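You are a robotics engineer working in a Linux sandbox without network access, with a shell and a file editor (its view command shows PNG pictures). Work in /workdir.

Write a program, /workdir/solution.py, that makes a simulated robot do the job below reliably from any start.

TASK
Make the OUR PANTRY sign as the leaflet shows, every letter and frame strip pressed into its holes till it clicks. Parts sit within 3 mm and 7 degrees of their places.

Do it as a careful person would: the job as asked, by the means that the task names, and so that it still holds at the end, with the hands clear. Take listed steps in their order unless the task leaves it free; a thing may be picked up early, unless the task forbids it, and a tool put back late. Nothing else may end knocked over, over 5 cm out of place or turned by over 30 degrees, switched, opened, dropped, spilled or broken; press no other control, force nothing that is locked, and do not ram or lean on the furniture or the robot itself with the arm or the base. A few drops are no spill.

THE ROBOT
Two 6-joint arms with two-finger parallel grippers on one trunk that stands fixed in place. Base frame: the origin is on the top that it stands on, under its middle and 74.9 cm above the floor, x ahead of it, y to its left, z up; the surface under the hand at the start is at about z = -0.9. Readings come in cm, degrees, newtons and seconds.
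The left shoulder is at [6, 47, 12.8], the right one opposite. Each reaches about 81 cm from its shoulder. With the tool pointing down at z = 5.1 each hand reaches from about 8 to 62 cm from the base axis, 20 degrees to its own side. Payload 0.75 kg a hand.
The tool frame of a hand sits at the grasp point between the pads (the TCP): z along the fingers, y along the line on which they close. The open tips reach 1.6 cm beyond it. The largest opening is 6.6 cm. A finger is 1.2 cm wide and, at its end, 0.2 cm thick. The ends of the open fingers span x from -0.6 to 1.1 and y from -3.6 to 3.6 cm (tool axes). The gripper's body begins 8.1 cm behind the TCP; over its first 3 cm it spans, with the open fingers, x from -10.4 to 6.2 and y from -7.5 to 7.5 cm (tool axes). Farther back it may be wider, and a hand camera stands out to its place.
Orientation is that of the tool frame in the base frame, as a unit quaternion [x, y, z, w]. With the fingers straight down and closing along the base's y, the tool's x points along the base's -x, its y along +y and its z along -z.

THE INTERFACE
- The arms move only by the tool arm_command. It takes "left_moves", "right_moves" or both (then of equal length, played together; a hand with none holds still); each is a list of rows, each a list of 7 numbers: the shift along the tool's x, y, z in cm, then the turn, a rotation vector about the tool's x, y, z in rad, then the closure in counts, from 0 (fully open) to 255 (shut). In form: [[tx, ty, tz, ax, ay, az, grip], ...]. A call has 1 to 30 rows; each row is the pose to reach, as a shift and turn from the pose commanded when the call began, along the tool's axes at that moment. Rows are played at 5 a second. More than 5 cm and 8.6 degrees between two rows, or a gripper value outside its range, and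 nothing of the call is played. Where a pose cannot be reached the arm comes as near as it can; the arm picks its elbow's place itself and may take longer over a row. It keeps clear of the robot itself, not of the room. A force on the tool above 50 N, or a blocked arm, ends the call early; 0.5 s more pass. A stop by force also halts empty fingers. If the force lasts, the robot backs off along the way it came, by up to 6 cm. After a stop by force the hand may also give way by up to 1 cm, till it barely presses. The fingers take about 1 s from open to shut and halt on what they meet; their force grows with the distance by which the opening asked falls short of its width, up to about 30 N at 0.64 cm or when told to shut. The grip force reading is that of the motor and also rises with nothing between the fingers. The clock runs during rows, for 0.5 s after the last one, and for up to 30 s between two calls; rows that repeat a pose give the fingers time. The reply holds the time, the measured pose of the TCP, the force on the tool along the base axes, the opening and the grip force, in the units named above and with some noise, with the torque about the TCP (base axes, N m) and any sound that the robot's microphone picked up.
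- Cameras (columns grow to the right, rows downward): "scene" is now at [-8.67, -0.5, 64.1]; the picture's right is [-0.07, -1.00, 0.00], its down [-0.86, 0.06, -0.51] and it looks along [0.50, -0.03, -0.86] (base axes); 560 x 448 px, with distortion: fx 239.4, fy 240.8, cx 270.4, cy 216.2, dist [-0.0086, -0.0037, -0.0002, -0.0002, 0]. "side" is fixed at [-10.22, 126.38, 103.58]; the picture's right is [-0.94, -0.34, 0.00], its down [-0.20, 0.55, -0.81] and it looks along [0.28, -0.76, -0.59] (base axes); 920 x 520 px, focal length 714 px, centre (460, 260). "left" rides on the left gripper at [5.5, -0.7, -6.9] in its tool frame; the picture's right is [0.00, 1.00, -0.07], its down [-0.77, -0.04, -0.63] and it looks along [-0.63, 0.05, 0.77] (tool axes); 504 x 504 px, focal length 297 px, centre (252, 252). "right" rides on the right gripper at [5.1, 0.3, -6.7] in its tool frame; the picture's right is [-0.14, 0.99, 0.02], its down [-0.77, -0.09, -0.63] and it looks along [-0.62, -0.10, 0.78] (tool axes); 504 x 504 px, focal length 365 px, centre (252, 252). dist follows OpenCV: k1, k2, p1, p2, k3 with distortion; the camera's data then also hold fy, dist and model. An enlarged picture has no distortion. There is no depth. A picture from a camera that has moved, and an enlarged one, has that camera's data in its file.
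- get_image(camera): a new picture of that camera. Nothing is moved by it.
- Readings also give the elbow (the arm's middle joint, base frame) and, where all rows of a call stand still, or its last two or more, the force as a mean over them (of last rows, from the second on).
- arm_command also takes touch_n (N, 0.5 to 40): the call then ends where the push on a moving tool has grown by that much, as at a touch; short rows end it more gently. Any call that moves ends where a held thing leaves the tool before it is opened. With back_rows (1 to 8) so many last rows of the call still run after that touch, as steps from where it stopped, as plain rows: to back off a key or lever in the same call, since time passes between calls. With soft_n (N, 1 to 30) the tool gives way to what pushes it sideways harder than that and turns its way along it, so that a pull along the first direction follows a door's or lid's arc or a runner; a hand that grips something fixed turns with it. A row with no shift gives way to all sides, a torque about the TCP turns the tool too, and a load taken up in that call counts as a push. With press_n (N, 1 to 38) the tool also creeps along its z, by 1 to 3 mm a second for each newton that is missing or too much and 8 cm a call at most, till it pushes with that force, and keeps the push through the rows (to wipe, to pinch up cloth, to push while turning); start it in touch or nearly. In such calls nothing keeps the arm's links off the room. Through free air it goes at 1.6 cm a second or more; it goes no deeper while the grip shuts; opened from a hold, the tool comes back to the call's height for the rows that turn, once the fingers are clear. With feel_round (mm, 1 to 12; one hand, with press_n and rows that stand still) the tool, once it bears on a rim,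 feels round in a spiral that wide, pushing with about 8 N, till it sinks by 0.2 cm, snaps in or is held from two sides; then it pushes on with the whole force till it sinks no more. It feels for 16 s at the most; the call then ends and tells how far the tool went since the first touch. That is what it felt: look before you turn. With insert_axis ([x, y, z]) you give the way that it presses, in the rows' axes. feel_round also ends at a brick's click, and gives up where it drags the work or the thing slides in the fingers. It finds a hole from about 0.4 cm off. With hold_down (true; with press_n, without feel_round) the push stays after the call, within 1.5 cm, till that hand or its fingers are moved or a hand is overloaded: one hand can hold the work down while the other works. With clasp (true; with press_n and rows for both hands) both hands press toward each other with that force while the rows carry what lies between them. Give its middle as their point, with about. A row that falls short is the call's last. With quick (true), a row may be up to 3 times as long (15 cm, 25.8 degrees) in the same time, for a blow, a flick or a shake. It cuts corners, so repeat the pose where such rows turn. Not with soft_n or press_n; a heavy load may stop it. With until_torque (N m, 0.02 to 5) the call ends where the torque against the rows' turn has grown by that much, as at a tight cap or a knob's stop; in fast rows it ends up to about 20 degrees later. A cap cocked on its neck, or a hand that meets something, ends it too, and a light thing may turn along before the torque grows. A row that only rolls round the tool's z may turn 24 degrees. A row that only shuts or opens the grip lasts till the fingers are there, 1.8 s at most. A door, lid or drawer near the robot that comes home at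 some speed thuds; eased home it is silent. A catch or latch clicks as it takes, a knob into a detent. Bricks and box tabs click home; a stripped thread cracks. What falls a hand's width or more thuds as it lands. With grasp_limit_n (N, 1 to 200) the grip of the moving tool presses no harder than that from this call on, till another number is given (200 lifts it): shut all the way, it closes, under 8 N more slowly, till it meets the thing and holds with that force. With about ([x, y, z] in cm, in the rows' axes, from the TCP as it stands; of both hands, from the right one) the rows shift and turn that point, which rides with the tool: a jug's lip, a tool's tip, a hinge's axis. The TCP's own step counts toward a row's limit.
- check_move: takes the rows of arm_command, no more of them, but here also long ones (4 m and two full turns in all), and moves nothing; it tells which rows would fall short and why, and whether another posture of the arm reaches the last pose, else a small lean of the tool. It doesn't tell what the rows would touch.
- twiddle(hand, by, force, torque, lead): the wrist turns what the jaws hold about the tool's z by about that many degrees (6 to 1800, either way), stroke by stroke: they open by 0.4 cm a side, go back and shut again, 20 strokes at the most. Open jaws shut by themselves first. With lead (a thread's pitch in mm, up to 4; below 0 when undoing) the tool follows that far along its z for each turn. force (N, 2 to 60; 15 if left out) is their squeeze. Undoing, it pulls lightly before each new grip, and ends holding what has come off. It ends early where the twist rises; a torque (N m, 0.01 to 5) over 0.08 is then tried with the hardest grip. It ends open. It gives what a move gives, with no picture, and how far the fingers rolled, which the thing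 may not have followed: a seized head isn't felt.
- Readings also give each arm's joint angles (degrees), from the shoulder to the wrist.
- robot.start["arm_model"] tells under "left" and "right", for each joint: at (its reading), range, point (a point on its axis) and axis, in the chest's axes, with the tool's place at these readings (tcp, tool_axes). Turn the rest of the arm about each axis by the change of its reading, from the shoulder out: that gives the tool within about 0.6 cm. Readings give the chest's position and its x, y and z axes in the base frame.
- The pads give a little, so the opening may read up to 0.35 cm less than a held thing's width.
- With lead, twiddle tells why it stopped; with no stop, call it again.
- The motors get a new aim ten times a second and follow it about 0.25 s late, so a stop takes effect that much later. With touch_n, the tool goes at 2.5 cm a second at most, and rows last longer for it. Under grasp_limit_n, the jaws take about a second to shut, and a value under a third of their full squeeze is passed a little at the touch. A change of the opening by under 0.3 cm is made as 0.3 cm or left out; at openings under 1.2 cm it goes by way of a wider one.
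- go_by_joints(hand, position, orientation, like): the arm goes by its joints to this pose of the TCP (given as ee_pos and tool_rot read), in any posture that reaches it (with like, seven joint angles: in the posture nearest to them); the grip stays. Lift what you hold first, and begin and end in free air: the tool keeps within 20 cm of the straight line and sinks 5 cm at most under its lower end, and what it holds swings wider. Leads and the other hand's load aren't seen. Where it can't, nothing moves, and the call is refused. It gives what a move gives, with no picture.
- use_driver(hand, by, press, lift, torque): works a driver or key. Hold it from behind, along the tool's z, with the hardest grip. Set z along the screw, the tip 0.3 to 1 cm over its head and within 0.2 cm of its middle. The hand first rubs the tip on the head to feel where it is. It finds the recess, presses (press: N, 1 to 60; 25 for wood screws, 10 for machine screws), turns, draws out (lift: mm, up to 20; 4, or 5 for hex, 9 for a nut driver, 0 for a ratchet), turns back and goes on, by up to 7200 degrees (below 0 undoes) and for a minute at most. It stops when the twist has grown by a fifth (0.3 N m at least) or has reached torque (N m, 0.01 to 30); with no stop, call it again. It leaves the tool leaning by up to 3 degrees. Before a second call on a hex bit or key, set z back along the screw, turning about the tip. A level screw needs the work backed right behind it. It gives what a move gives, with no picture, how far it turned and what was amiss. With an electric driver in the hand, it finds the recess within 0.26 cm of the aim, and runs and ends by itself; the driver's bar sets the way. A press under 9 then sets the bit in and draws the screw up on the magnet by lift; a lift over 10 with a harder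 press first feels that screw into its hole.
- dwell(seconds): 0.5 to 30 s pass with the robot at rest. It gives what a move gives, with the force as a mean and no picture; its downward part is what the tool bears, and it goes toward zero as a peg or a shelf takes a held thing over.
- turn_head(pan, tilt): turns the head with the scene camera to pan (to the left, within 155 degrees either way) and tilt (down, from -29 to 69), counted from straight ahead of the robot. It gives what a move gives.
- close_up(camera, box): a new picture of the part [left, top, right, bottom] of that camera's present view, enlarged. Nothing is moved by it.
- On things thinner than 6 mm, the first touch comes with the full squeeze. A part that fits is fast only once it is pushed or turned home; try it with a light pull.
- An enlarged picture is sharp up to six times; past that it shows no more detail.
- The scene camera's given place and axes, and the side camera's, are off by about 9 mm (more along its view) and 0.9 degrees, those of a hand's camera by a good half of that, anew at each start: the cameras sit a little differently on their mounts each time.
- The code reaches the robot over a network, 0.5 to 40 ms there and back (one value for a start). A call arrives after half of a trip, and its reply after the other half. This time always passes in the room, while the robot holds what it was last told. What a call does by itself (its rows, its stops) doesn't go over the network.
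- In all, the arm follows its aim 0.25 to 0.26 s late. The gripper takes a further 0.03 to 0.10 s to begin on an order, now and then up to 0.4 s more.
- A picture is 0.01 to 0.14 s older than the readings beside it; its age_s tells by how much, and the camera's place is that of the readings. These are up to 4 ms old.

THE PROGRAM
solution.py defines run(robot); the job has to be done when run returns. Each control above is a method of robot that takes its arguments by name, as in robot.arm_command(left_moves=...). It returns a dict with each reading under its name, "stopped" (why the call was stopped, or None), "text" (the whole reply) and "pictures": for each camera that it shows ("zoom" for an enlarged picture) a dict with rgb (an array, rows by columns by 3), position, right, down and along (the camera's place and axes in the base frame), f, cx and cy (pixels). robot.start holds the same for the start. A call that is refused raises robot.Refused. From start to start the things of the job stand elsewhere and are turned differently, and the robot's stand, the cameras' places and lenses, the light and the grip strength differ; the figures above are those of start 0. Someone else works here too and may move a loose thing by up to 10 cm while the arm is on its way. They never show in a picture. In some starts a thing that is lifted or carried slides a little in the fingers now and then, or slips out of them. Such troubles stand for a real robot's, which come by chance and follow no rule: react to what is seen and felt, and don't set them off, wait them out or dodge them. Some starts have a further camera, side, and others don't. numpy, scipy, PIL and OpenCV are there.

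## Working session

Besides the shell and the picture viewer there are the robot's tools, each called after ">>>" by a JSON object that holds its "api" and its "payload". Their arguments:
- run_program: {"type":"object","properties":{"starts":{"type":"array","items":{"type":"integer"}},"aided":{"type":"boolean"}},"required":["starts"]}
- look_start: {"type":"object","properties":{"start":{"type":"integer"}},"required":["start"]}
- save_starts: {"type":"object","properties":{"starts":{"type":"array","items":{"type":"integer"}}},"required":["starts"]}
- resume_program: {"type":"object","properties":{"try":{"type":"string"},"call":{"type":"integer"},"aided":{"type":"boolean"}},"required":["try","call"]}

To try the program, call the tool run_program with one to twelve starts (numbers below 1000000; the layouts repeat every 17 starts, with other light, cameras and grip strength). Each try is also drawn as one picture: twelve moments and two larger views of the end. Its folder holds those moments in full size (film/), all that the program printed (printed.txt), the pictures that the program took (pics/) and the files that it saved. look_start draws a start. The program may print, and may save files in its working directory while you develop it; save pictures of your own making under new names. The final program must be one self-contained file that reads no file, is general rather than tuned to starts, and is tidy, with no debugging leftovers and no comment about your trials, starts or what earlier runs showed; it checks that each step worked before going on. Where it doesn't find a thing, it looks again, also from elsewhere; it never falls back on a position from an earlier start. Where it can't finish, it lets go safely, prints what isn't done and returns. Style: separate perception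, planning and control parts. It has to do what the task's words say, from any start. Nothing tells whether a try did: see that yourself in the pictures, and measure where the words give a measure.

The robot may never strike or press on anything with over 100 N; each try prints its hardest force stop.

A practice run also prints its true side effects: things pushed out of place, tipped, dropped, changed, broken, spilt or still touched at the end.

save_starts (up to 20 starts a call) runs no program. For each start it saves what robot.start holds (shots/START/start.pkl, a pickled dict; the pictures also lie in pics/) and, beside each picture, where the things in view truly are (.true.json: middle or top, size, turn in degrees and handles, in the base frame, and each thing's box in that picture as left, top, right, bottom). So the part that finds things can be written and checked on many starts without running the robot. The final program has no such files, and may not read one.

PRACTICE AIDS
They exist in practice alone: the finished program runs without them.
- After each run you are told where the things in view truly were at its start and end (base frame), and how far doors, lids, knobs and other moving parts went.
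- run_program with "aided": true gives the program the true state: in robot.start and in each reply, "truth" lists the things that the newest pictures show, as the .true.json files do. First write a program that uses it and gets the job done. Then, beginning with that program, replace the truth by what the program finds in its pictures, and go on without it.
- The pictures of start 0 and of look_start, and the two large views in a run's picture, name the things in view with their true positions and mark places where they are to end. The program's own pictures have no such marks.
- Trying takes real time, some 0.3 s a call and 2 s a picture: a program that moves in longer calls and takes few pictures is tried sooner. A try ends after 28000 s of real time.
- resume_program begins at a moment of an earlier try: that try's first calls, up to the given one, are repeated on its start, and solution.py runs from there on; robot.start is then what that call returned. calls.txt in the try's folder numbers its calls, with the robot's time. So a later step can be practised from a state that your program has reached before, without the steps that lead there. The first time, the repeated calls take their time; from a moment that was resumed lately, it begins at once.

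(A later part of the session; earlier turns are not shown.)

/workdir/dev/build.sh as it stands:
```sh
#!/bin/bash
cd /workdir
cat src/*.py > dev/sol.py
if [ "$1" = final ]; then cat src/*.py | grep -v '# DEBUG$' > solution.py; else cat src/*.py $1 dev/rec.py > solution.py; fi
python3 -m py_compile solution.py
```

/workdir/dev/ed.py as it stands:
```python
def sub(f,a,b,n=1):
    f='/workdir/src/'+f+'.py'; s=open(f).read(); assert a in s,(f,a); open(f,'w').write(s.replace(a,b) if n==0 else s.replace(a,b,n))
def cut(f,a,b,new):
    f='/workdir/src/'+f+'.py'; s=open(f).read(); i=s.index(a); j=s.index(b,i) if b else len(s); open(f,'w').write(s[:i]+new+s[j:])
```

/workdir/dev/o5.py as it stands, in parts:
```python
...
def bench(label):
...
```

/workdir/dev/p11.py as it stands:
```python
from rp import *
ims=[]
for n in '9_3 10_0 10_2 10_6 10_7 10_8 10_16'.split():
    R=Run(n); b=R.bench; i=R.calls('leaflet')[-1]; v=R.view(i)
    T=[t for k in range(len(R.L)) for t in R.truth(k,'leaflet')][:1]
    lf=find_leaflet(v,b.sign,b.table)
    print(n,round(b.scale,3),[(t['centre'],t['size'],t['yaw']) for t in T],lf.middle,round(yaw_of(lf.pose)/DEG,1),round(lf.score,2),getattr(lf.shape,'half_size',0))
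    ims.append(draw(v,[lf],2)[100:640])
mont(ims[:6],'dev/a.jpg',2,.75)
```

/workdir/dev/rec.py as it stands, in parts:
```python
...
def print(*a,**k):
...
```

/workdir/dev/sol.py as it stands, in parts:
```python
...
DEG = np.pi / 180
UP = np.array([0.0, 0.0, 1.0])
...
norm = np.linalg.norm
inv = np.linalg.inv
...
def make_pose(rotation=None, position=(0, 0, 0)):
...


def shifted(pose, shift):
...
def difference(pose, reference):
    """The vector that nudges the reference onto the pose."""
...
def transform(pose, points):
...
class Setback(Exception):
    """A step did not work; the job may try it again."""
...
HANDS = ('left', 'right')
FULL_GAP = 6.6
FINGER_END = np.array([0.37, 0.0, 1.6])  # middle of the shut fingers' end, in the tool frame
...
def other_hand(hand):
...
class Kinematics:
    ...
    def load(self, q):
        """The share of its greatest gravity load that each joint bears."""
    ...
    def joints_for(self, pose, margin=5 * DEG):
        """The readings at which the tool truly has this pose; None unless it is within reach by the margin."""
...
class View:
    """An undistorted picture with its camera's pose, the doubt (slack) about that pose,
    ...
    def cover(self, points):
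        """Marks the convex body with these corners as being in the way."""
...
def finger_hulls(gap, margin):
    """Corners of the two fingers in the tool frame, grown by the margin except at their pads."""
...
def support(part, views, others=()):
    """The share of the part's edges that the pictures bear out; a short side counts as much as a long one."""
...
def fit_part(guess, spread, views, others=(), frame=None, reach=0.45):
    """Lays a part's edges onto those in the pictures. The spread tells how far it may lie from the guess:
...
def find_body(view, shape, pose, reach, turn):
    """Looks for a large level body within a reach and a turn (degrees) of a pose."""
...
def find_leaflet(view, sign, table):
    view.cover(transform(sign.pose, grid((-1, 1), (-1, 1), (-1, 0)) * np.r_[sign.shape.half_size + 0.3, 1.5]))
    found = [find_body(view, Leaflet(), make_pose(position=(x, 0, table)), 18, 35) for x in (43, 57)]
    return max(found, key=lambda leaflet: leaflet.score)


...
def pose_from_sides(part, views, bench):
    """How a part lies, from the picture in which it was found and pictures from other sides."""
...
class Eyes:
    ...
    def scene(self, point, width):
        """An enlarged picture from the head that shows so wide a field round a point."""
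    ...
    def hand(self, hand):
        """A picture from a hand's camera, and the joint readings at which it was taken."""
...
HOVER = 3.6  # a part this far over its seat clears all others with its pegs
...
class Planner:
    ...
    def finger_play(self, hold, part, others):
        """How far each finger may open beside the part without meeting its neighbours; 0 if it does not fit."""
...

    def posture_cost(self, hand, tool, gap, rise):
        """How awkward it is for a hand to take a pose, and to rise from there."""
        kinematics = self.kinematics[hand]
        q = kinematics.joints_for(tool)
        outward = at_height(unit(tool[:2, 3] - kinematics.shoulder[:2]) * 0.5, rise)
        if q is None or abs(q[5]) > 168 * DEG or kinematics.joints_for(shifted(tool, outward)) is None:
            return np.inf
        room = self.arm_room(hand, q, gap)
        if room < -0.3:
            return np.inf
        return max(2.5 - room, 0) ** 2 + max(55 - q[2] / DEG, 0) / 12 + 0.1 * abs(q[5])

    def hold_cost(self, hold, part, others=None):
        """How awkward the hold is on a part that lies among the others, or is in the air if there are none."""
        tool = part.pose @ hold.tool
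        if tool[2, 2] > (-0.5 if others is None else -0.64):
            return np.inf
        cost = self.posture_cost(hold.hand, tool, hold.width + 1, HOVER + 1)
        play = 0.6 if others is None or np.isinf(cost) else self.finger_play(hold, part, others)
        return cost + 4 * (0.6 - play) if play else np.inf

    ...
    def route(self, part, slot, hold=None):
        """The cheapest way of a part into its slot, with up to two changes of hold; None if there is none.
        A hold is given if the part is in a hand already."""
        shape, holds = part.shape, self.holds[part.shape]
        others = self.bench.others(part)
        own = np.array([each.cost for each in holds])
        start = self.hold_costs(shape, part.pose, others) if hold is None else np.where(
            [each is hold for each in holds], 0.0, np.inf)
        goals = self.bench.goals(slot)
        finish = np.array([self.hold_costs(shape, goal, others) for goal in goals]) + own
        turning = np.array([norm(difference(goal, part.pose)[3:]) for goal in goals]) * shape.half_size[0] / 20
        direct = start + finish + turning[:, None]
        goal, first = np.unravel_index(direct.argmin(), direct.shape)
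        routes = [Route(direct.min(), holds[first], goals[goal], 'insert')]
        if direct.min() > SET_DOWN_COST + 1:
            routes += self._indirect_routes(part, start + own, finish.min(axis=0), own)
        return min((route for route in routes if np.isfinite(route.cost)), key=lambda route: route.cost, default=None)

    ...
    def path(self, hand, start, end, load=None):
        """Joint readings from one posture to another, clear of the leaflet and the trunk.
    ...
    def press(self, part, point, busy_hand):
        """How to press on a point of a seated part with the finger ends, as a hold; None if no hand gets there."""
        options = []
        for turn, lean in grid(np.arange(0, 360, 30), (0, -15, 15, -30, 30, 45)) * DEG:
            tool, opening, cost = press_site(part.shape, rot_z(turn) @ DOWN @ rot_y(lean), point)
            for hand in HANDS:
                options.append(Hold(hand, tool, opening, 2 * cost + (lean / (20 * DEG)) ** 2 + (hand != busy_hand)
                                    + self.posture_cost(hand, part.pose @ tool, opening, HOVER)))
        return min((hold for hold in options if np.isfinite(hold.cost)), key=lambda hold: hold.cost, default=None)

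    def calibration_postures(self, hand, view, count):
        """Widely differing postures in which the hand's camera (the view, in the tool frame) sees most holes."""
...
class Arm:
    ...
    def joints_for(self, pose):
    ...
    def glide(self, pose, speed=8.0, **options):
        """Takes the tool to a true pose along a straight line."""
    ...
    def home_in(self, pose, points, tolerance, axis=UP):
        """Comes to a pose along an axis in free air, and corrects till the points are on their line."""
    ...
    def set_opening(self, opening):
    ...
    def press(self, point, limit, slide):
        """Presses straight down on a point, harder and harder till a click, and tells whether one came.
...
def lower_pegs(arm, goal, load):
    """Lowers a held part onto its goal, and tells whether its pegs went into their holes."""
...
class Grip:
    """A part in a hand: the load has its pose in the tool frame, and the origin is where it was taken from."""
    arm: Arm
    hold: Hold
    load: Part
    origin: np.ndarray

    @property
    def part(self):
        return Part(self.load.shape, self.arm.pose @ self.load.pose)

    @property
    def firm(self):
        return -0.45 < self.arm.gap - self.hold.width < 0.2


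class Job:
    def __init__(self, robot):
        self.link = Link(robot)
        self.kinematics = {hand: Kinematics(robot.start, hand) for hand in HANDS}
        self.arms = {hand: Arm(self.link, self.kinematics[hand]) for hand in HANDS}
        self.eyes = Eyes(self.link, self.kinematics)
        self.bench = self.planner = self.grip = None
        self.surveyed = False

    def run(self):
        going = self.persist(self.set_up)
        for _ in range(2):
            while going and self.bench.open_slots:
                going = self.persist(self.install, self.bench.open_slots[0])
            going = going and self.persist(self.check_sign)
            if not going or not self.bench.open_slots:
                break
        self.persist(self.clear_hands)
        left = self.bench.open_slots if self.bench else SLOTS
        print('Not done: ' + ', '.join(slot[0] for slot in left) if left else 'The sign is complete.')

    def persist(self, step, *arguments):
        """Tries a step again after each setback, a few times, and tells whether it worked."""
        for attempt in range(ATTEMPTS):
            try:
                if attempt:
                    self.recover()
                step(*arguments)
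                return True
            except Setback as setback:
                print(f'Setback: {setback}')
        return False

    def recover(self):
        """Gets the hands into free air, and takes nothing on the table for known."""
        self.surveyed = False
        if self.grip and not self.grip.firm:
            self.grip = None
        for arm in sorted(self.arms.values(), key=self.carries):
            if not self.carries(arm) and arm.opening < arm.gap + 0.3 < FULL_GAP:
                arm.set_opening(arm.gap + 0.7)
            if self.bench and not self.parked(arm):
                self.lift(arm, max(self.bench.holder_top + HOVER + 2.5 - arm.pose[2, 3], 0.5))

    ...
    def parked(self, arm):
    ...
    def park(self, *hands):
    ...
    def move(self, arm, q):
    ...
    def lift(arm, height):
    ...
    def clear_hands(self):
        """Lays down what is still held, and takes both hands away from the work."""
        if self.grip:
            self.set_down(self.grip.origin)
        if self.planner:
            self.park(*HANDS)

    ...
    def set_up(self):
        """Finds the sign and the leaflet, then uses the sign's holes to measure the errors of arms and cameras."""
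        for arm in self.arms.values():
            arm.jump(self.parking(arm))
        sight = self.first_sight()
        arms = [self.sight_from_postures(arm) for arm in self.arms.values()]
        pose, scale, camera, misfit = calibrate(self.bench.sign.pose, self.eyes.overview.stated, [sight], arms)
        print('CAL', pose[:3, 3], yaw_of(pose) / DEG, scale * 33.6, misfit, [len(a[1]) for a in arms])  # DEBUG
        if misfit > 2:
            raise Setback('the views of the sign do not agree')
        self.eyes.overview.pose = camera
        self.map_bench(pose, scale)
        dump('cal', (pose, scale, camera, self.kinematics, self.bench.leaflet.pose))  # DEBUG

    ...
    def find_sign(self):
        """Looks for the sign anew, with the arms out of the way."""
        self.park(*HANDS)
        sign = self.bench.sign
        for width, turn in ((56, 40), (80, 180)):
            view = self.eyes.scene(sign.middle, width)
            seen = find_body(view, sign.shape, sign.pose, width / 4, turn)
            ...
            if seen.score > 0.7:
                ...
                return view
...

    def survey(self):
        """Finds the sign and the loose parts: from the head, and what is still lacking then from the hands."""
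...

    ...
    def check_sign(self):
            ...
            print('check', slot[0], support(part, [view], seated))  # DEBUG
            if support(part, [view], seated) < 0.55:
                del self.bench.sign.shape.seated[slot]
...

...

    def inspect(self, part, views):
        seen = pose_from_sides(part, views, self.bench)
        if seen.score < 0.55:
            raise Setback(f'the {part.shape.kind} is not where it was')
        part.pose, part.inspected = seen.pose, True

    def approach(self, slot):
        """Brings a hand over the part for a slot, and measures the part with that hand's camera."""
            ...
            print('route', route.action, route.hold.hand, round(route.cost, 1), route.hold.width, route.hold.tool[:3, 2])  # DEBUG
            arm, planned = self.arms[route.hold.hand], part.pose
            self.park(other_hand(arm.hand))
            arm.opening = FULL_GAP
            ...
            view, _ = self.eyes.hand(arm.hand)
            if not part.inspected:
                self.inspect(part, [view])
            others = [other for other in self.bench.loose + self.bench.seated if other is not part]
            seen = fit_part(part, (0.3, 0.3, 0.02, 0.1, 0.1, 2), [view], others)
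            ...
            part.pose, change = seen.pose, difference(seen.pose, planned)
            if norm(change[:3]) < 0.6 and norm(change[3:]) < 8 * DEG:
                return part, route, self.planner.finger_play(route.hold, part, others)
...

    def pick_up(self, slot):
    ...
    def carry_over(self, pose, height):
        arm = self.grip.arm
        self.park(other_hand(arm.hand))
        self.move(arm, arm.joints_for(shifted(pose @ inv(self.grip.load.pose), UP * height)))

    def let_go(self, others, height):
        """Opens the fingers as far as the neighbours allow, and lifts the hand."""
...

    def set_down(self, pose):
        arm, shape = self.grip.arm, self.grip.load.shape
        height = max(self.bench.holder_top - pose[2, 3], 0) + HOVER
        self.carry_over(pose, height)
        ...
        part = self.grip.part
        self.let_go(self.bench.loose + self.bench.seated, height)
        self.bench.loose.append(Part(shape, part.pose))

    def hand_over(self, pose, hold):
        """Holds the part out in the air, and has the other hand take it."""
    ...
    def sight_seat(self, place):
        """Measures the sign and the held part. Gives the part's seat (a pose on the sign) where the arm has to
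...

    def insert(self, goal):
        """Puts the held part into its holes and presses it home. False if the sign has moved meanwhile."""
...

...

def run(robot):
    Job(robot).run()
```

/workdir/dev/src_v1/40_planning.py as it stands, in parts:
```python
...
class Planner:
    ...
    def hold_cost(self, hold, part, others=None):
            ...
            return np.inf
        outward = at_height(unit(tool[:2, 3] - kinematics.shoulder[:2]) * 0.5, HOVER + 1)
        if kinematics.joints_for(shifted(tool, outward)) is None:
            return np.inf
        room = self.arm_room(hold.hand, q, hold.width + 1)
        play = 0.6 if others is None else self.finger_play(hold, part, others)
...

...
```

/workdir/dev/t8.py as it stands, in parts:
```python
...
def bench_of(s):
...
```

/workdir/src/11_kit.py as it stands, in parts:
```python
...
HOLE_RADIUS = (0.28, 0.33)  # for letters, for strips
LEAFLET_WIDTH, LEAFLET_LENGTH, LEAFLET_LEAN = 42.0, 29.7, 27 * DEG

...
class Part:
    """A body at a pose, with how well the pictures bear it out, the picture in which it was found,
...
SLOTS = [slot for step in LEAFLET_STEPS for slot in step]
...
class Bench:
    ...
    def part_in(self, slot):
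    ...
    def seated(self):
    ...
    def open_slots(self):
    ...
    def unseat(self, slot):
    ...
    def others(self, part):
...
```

View /workdir/dev/a.jpg

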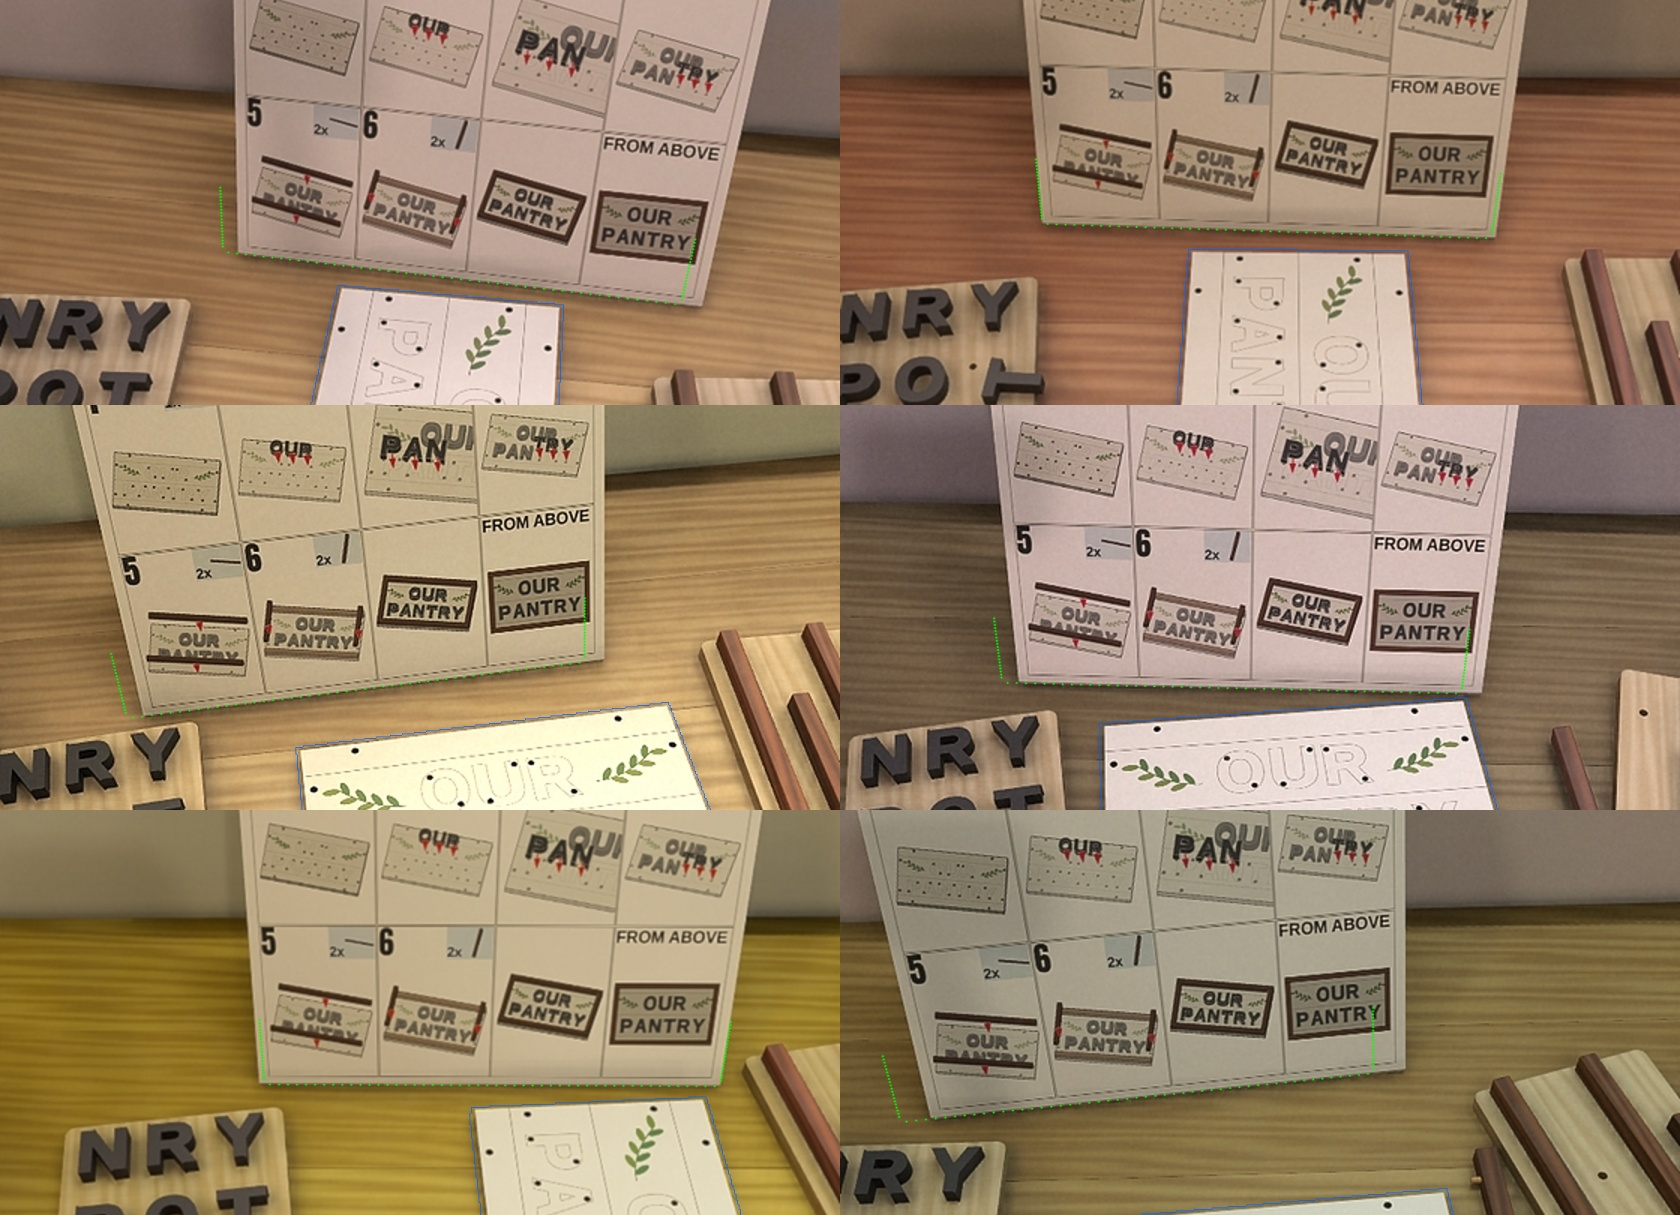

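```bash
cd /workdir && cat > /tmp/e.py <<'EOF'
import sys; sys.path.insert(0,'/workdir/dev')
from ed import *
sub('11_kit',"LEAFLET_WIDTH, LEAFLET_LENGTH, LEAFLET_LEAN = 42.0, 29.7, 27 * DEG","LEAFLET_WIDTH, LEAFLET_LENGTH, LEAFLET_FOOT, LEAFLET_LEAN = 42.0, 29.7, 0.7, 27 * DEG")
sub('31_parts',"make_pose(position=(x, 0, table)), 18, 35)","make_pose(position=(x, 0, table + LEAFLET_FOOT)), 18, 35)")
cut('60_job','    def run(self):','    def persist(','''    def run(self):
        going = self.persist(self.set_up)
        for _ in range(2):
            while going and self.bench.open_slots:
                slot = self.bench.open_slots[0]
                going = self.persist(self.install, slot) or slot in self.unclicked
            going = going and self.persist(self.check_sign)
            if not going or not self.bench.open_slots:
                break
        self.persist(self.clear_hands)
        left = [slot[0] for slot in (self.bench.open_slots if self.bench else SLOTS)]
        left += [slot[0] + ' (no click)' for slot in self.unclicked]
        print('Not done: ' + ', '.join(left) if left else 'The sign is complete.')

''')
sub('60_job',"        self.surveyed = False\n\n    def run","        self.surveyed = False\n        self.unclicked = {}  # slots whose part sits in its holes, with the clicks heard before it went in\n\n    def run")
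sub('60_job',"if misfit > 2:","if misfit > 1.2:")
cut('60_job','        sign = self.bench.sign\n        for width, turn','    def survey(','''        sign, found = self.bench.sign, []
        for width, turn, enough in ((56, 40, 0.75), (80, 180, 0.55)):
            view = self.eyes.scene(sign.middle, width)
            found.append(find_body(view, sign.shape, sign.pose, width / 4, turn))
            seen = max(found, key=lambda each: each.score)
            print('sign', seen.score, difference(seen.pose, sign.pose))  # DEBUG
            if seen.score > enough:
                sign.pose = seen.pose
                return view
        raise Setback('the sign is not in sight')

''')
cut('60_job',"            if support(part, [view], seated) < 0.55:","    def inspect(",'''            if support(part, [view], seated) < 0.4:
                self.reopen(slot)

    def reopen(self, slot):
        self.bench.unseat(slot)
        self.unclicked.pop(slot, None)
        self.surveyed = False

    # ----- one part -----

    def install(self, slot):
        print('=====', slot, self.link.readings['t'])  # DEBUG
        if slot not in self.unclicked:
            self.bring(slot)
        pegs = self.bench.shapes[slot[0]].pegs
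        for share in (0.5, 0.3, 0.7):
            if self.link.clicks == self.unclicked[slot]:
                self.press_from_above(slot, pegs[0] + share * (pegs[1] - pegs[0]))
        if self.link.clicks == self.unclicked[slot]:
            raise Setback(f'the {slot[0]} does not click')
        del self.unclicked[slot]

    def bring(self, slot):
        for _ in range(5):
            route = self.planner.route(self.grip.part, slot, self.grip.hold) if self.grip else self.pick_up(slot)
            if route is None or self.grip.setbacks > 1:
                self.grip.hold.cost += 2
                self.set_down(self.grip.origin)
            elif route.action == 'set down':
                self.set_down(route.target)
            elif route.action == 'hand over':
                self.hand_over(route.target, route.next_hold)
            elif self.insert(slot, route.target):
                return
        raise Setback(f'the {slot[0]} does not get to its place')

    def confirm(self, part, seen):
        if seen.score < 0.55:
            self.bench.mirages.append(part)
            raise Setback(f'the {part.shape.kind} is not where it was')
        part.pose = seen.pose

''')
cut('60_job',"        seen = pose_from_sides(part, views, self.bench)\n","    def approach(",'''        self.confirm(part, pose_from_sides(part, views, self.bench))
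        part.inspected = True

''')
sub('60_job',"others = [other for other in self.bench.loose + self.bench.seated if other is not part]","others = self.bench.others(part)")
cut('60_job',"            if seen.score < 0.55:\n                raise Setback(f'the {part.shape.kind} is not","            if norm(change[:3])",'''            self.confirm(part, seen)
            change = difference(part.pose, planned)
''')
sub('60_job',"    origin: np.ndarray\n","    origin: np.ndarray\n    setbacks: int = 0\n")
sub('60_job',"""        if self.grip and not self.grip.firm:
            self.grip = None
""","""        if self.grip:
            self.grip = replace(self.grip, setbacks=self.grip.setbacks + 1) if self.grip.firm else None
""")
cut('60_job',"    def insert(self, goal):","def run(robot)",'''    def insert(self, slot, goal):
        """Puts the held part into its holes, presses it as it is held, and lets go.
        False if the sign has moved meanwhile."""
        arm, shape = self.grip.arm, self.grip.load.shape
        place, clicks = inv(self.bench.sign.pose) @ goal, self.link.clicks
        for _ in range(4):
            self.carry_over(self.bench.sign.pose @ place, HOVER)
            seat = self.sight_seat(place)
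            if seat is None:
                self.find_sign()
                return False
            if lower_pegs(arm, seat, self.grip.load):
                break
            self.lift(arm, HOVER - 1)
        else:
            raise Setback(f'the pegs of the {shape.kind} do not find their holes')
        hold, self.grip, self.unclicked[slot] = self.grip.hold, None, clicks
        self.bench.seat(slot)
        if self.link.clicks == clicks:
            arm.press(transform(arm.pose, FINGER_END), limit=30, slide=0.25)
        self.let_go(hold, Part(shape, self.bench.sign.pose @ place), self.bench.seated[:-1], HOVER)
        return True

    def press_from_above(self, slot, point):
        """Looks whether the part is still in its holes, and presses on a point of it with the finger ends."""
        if not self.surveyed:
            self.survey()
        part = self.bench.part_in(slot)
        hold = self.planner.press(part, point, min(HANDS, key=lambda hand: self.parked(self.arms[hand])))
        if hold is None:
            raise Setback(f'no hand can press on the {slot[0]}')
        arm = self.arms[hold.hand]
        seen = fit_part(part, (0.3, 0.3, 0.1, 1, 1, 2), [self.hover(hold, part)], self.bench.others(part))
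        print('   seated', hold.hand, round(hold.cost, 1), hold.width, round(seen.score, 2), difference(seen.pose, part.pose) * [1, 1, 1, 57, 57, 57])  # DEBUG
        if seen.score < 0.5 or norm(seen.middle - part.middle) > 0.6:
            self.reopen(slot)
            raise Setback(f'the {slot[0]} is not in its holes')
        tool, arm.opening = seen.pose @ hold.tool, hold.width
        arm.home_in(shifted(tool, UP * 0.5), [FINGER_END], 0.15)
        arm.glide(shifted(tool, UP * -0.1), speed=2, free=False)
        arm.press(transform(tool, FINGER_END), limit=44, slide=0.8)
        self.lift(arm, HOVER - 1)


''')
cut('60_job',"    def let_go(self, others, height):","    def set_down(",'''    def let_go(self, hold, part, others, height):
        """Opens the fingers as far as the part's neighbours allow, and lifts the hand."""
        arm, self.grip = self.arms[hold.hand], None
        arm.set_opening(hold.width + 2 * max(self.planner.finger_play(hold, part, others), 0.25))
        self.lift(arm, height)

''')
sub('60_job',"self.let_go(self.bench.loose + self.bench.seated, height)\n        self.bench.loose.append(Part(shape, part.pose))","self.let_go(self.grip.hold, part, self.bench.others(part), height)\n        self.bench.loose.append(part)")
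sub('60_job',"        arm, shape = self.grip.arm, self.grip.load.shape\n        height = max(","        arm = self.grip.arm\n        height = max(")
cut('60_job',"            arm, planned = self.arms[route.hold.hand], part.pose\n","            if not part.inspected:\n                self.inspect(part, [view])",'''            view, planned = self.hover(route.hold, part), part.pose
''')
sub('60_job',"    def approach(self, slot):",'''    def hover(self, hold, part):
        """Brings the open hand above its hold on a part, and gives the picture from there."""
        arm = self.arms[hold.hand]
        self.park(other_hand(arm.hand))
        arm.opening = FULL_GAP
        self.move(arm, arm.joints_for(shifted(part.pose @ hold.tool, UP * (HOVER + 0.8))))
        return self.eyes.hand(arm.hand)[0]

    def approach(self, slot):''')
sub('40_planning',"self.posture_cost(hand, part.pose @ tool, opening, HOVER)","self.posture_cost(hand, part.pose @ tool, opening)")
sub('40_planning',"hold.width + 1, HOVER + 1)","hold.width + 1)")
sub('40_planning',"def posture_cost(self, hand, tool, gap, rise):","def posture_cost(self, hand, tool, gap):")
sub('40_planning',"* 0.5, rise)","* 0.5, HOVER + 1)")
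EOF
python3 /tmp/e.py; dev/build.sh; python3 dev/p11.py
```

```text
9_3 0.959 [([59.0, -5.5, 12.8], [42.0, 19.3, 26.5], -99.0)] [50.118 -3.854  0.215] -8.7 1.0 [12. 21.]
10_0 0.956 [([65.6, -1.1, 12.4], [42.0, 19.3, 26.5], -93.0)] [56.32  -0.334 -0.191] -2.8 1.0 [12. 21.]
10_2 0.962 [([59.8, 5.3, 13.2], [42.0, 19.3, 26.5], -82.0)] [49.912  4.09   0.578] 8.8 1.0 [12. 21.]
10_6 0.948 [([59.9, 1.2, 12.6], [42.0, 19.3, 26.5], -91.0)] [49.997  1.207  0.051] -0.8 1.0 [12. 21.]
10_7 1.02 [([61.2, -6.4, 13.1], [42.0, 19.3, 26.5], -91.0)] [50.898 -6.175  0.343] -0.5 1.0 [12. 21.]
10_8 0.991 [([59.6, 9.0, 12.6], [42.0, 19.3, 26.5], -83.0)] [49.419  8.019  0.065] 7.7 1.0 [12. 21.]
10_16 1.075 [([65.4, -1.8, 12.5], [42.0, 19.3, 26.5], -88.0)] [55.338 -2.218 -0.13 ] 2.1 1.0 [12. 21.]
```

```bash
cd /workdir && python3 - <<'EOF'
import sys; sys.path.insert(0,'/workdir/dev')
from ed import *
sub('60_job',"""        if not self.surveyed:
            self.survey()
        part = self.bench.part_in(slot)""","""        if not self.surveyed:
            self.find_sign()
        part = self.bench.part_in(slot)""")
EOF
dev/build.sh; cat > dev/p12.py <<'EOF'
from t8 import *
for s in map(int,sys.argv[1:]):
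    b,P=bench_of(s); st=pickle.load(open(f'shots/{s}/start.pkl','rb')); out=[]; t=time.time()
    for h in HANDS:
        cam=View(st['pictures'][h],P.kinematics[h].mount)
        for hull in finger_hulls(FULL_GAP,.2): cam.cover(hull)
        try: Q=np.array(P.calibration_postures(h,cam,9)); out.append(str(np.int32(Q.std(0)/DEG)))
        except Setback as e: out.append(str(e))
    for slot in SLOTS:
        b.seat(slot); p=b.part_in(slot); h=P.press(p,p.shape.pegs.mean(0),'left'); out.append('NONE' if h is None else '%s%.0f'%(h.hand[0],h.cost))
    print(s,*out,round(time.time()-t))
EOF
python3 dev/p12.py 0 1 2 3 4 5 6 7 & python3 dev/p12.py 8 9 10 11 12 13 14 15 16; wait
```

```text
0 [10 15 25 13 21 98] [15 22 32 18 18 97] l2 l1 r1 l1 l1 l2 l0 l1 l1 r1 l0 r3 l0 5
1 [ 11  17  23  15  16 102] [16 21 30 18 17 98] l1 l0 l0 l1 l1 l1 r1 l2 r2 l0 r1 l0 l2 5
2 [11 16 22 15 17 77] [ 15  23  31  17  18 107] r2 r1 l1 l0 l1 l0 r1 r2 r2 r2 l1 l0 r1 5
3 [14 18 28 17 18 99] [ 13  20  27  14  17 109] l1 l0 l1 l0 l0 l1 l0 l1 l1 r1 l0 r2 l0 5
4 [12 21 28 16 19 88] [ 13  24  33  15  21 114] l1 r1 l0 l0 l0 l0 r1 l2 r2 r1 l0 l0 r1 5
5 [12 21 31 18 19 99] [ 15  22  31  16  19 101] l1 l0 l1 r1 l1 r1 l0 l1 l1 l0 l1 r1 l0 5
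6 [  9  17  28  14  22 100] [13 22 32 16 21 93] l2 r1 l1 l0 l0 l0 r1 l2 r2 r2 l0 l0 r1 6
7 [ 9 10 15 15 14 53] [ 13  23  33  18  21 120] r2 r1 r1 r1 r1 r1 r1 r2 r2 r1 l1 r1 r1 5
8 [ 12  22  34  18  20 105] [12 19 31 17 22 93] l1 l1 l0 l0 l0 l0 l1 l1 l2 l0 l0 l0 r1 5
9 [ 12  17  29  17  24 102] [ 13  21  28  18  21 108] l1 l0 l1 l0 l0 l1 l0 l1 l1 r1 l0 r2 l0 6
10 [10 14 21 12 18 86] [ 14  26  35  18  21 107] r2 r1 r1 r1 r1 r1 l1 l2 l1 r1 l1 r1 l1 5
11 [11 15 25 17 16 97] [ 17  23  33  17  22 109] l1 l1 l0 l0 l1 l0 r1 r2 r2 l0 r1 l0 r1 5
12 [12 13 18 12 19 62] [13 23 34 18 24 95] r2 r1 r1 r1 r1 r2 l1 l2 l1 r1 l0 r2 l0 5
13 [ 12  18  29  19  23 111] [11 16 28 17 20 91] l1 l0 l0 l0 l0 l0 l0 l1 l1 l0 l0 l0 r1 6
14 [ 12  19  30  19  21 105] [ 13  21  29  16  21 110] l1 l0 l0 l1 l0 r1 l0 l1 l1 l0 l0 r1 l0 6
15 [ 15  22  33  19  21 102] [10 16 23 15 15 88] l1 l0 l0 l0 l0 l0 l1 l1 l1 l0 l0 l0 l1 5
16 [10 12 20 15 17 65] [ 15  17  30  19  22 110] l1 r2 l1 r1 r1 r1 r1 r2 r2 l0 r1 l1 r3 5
```

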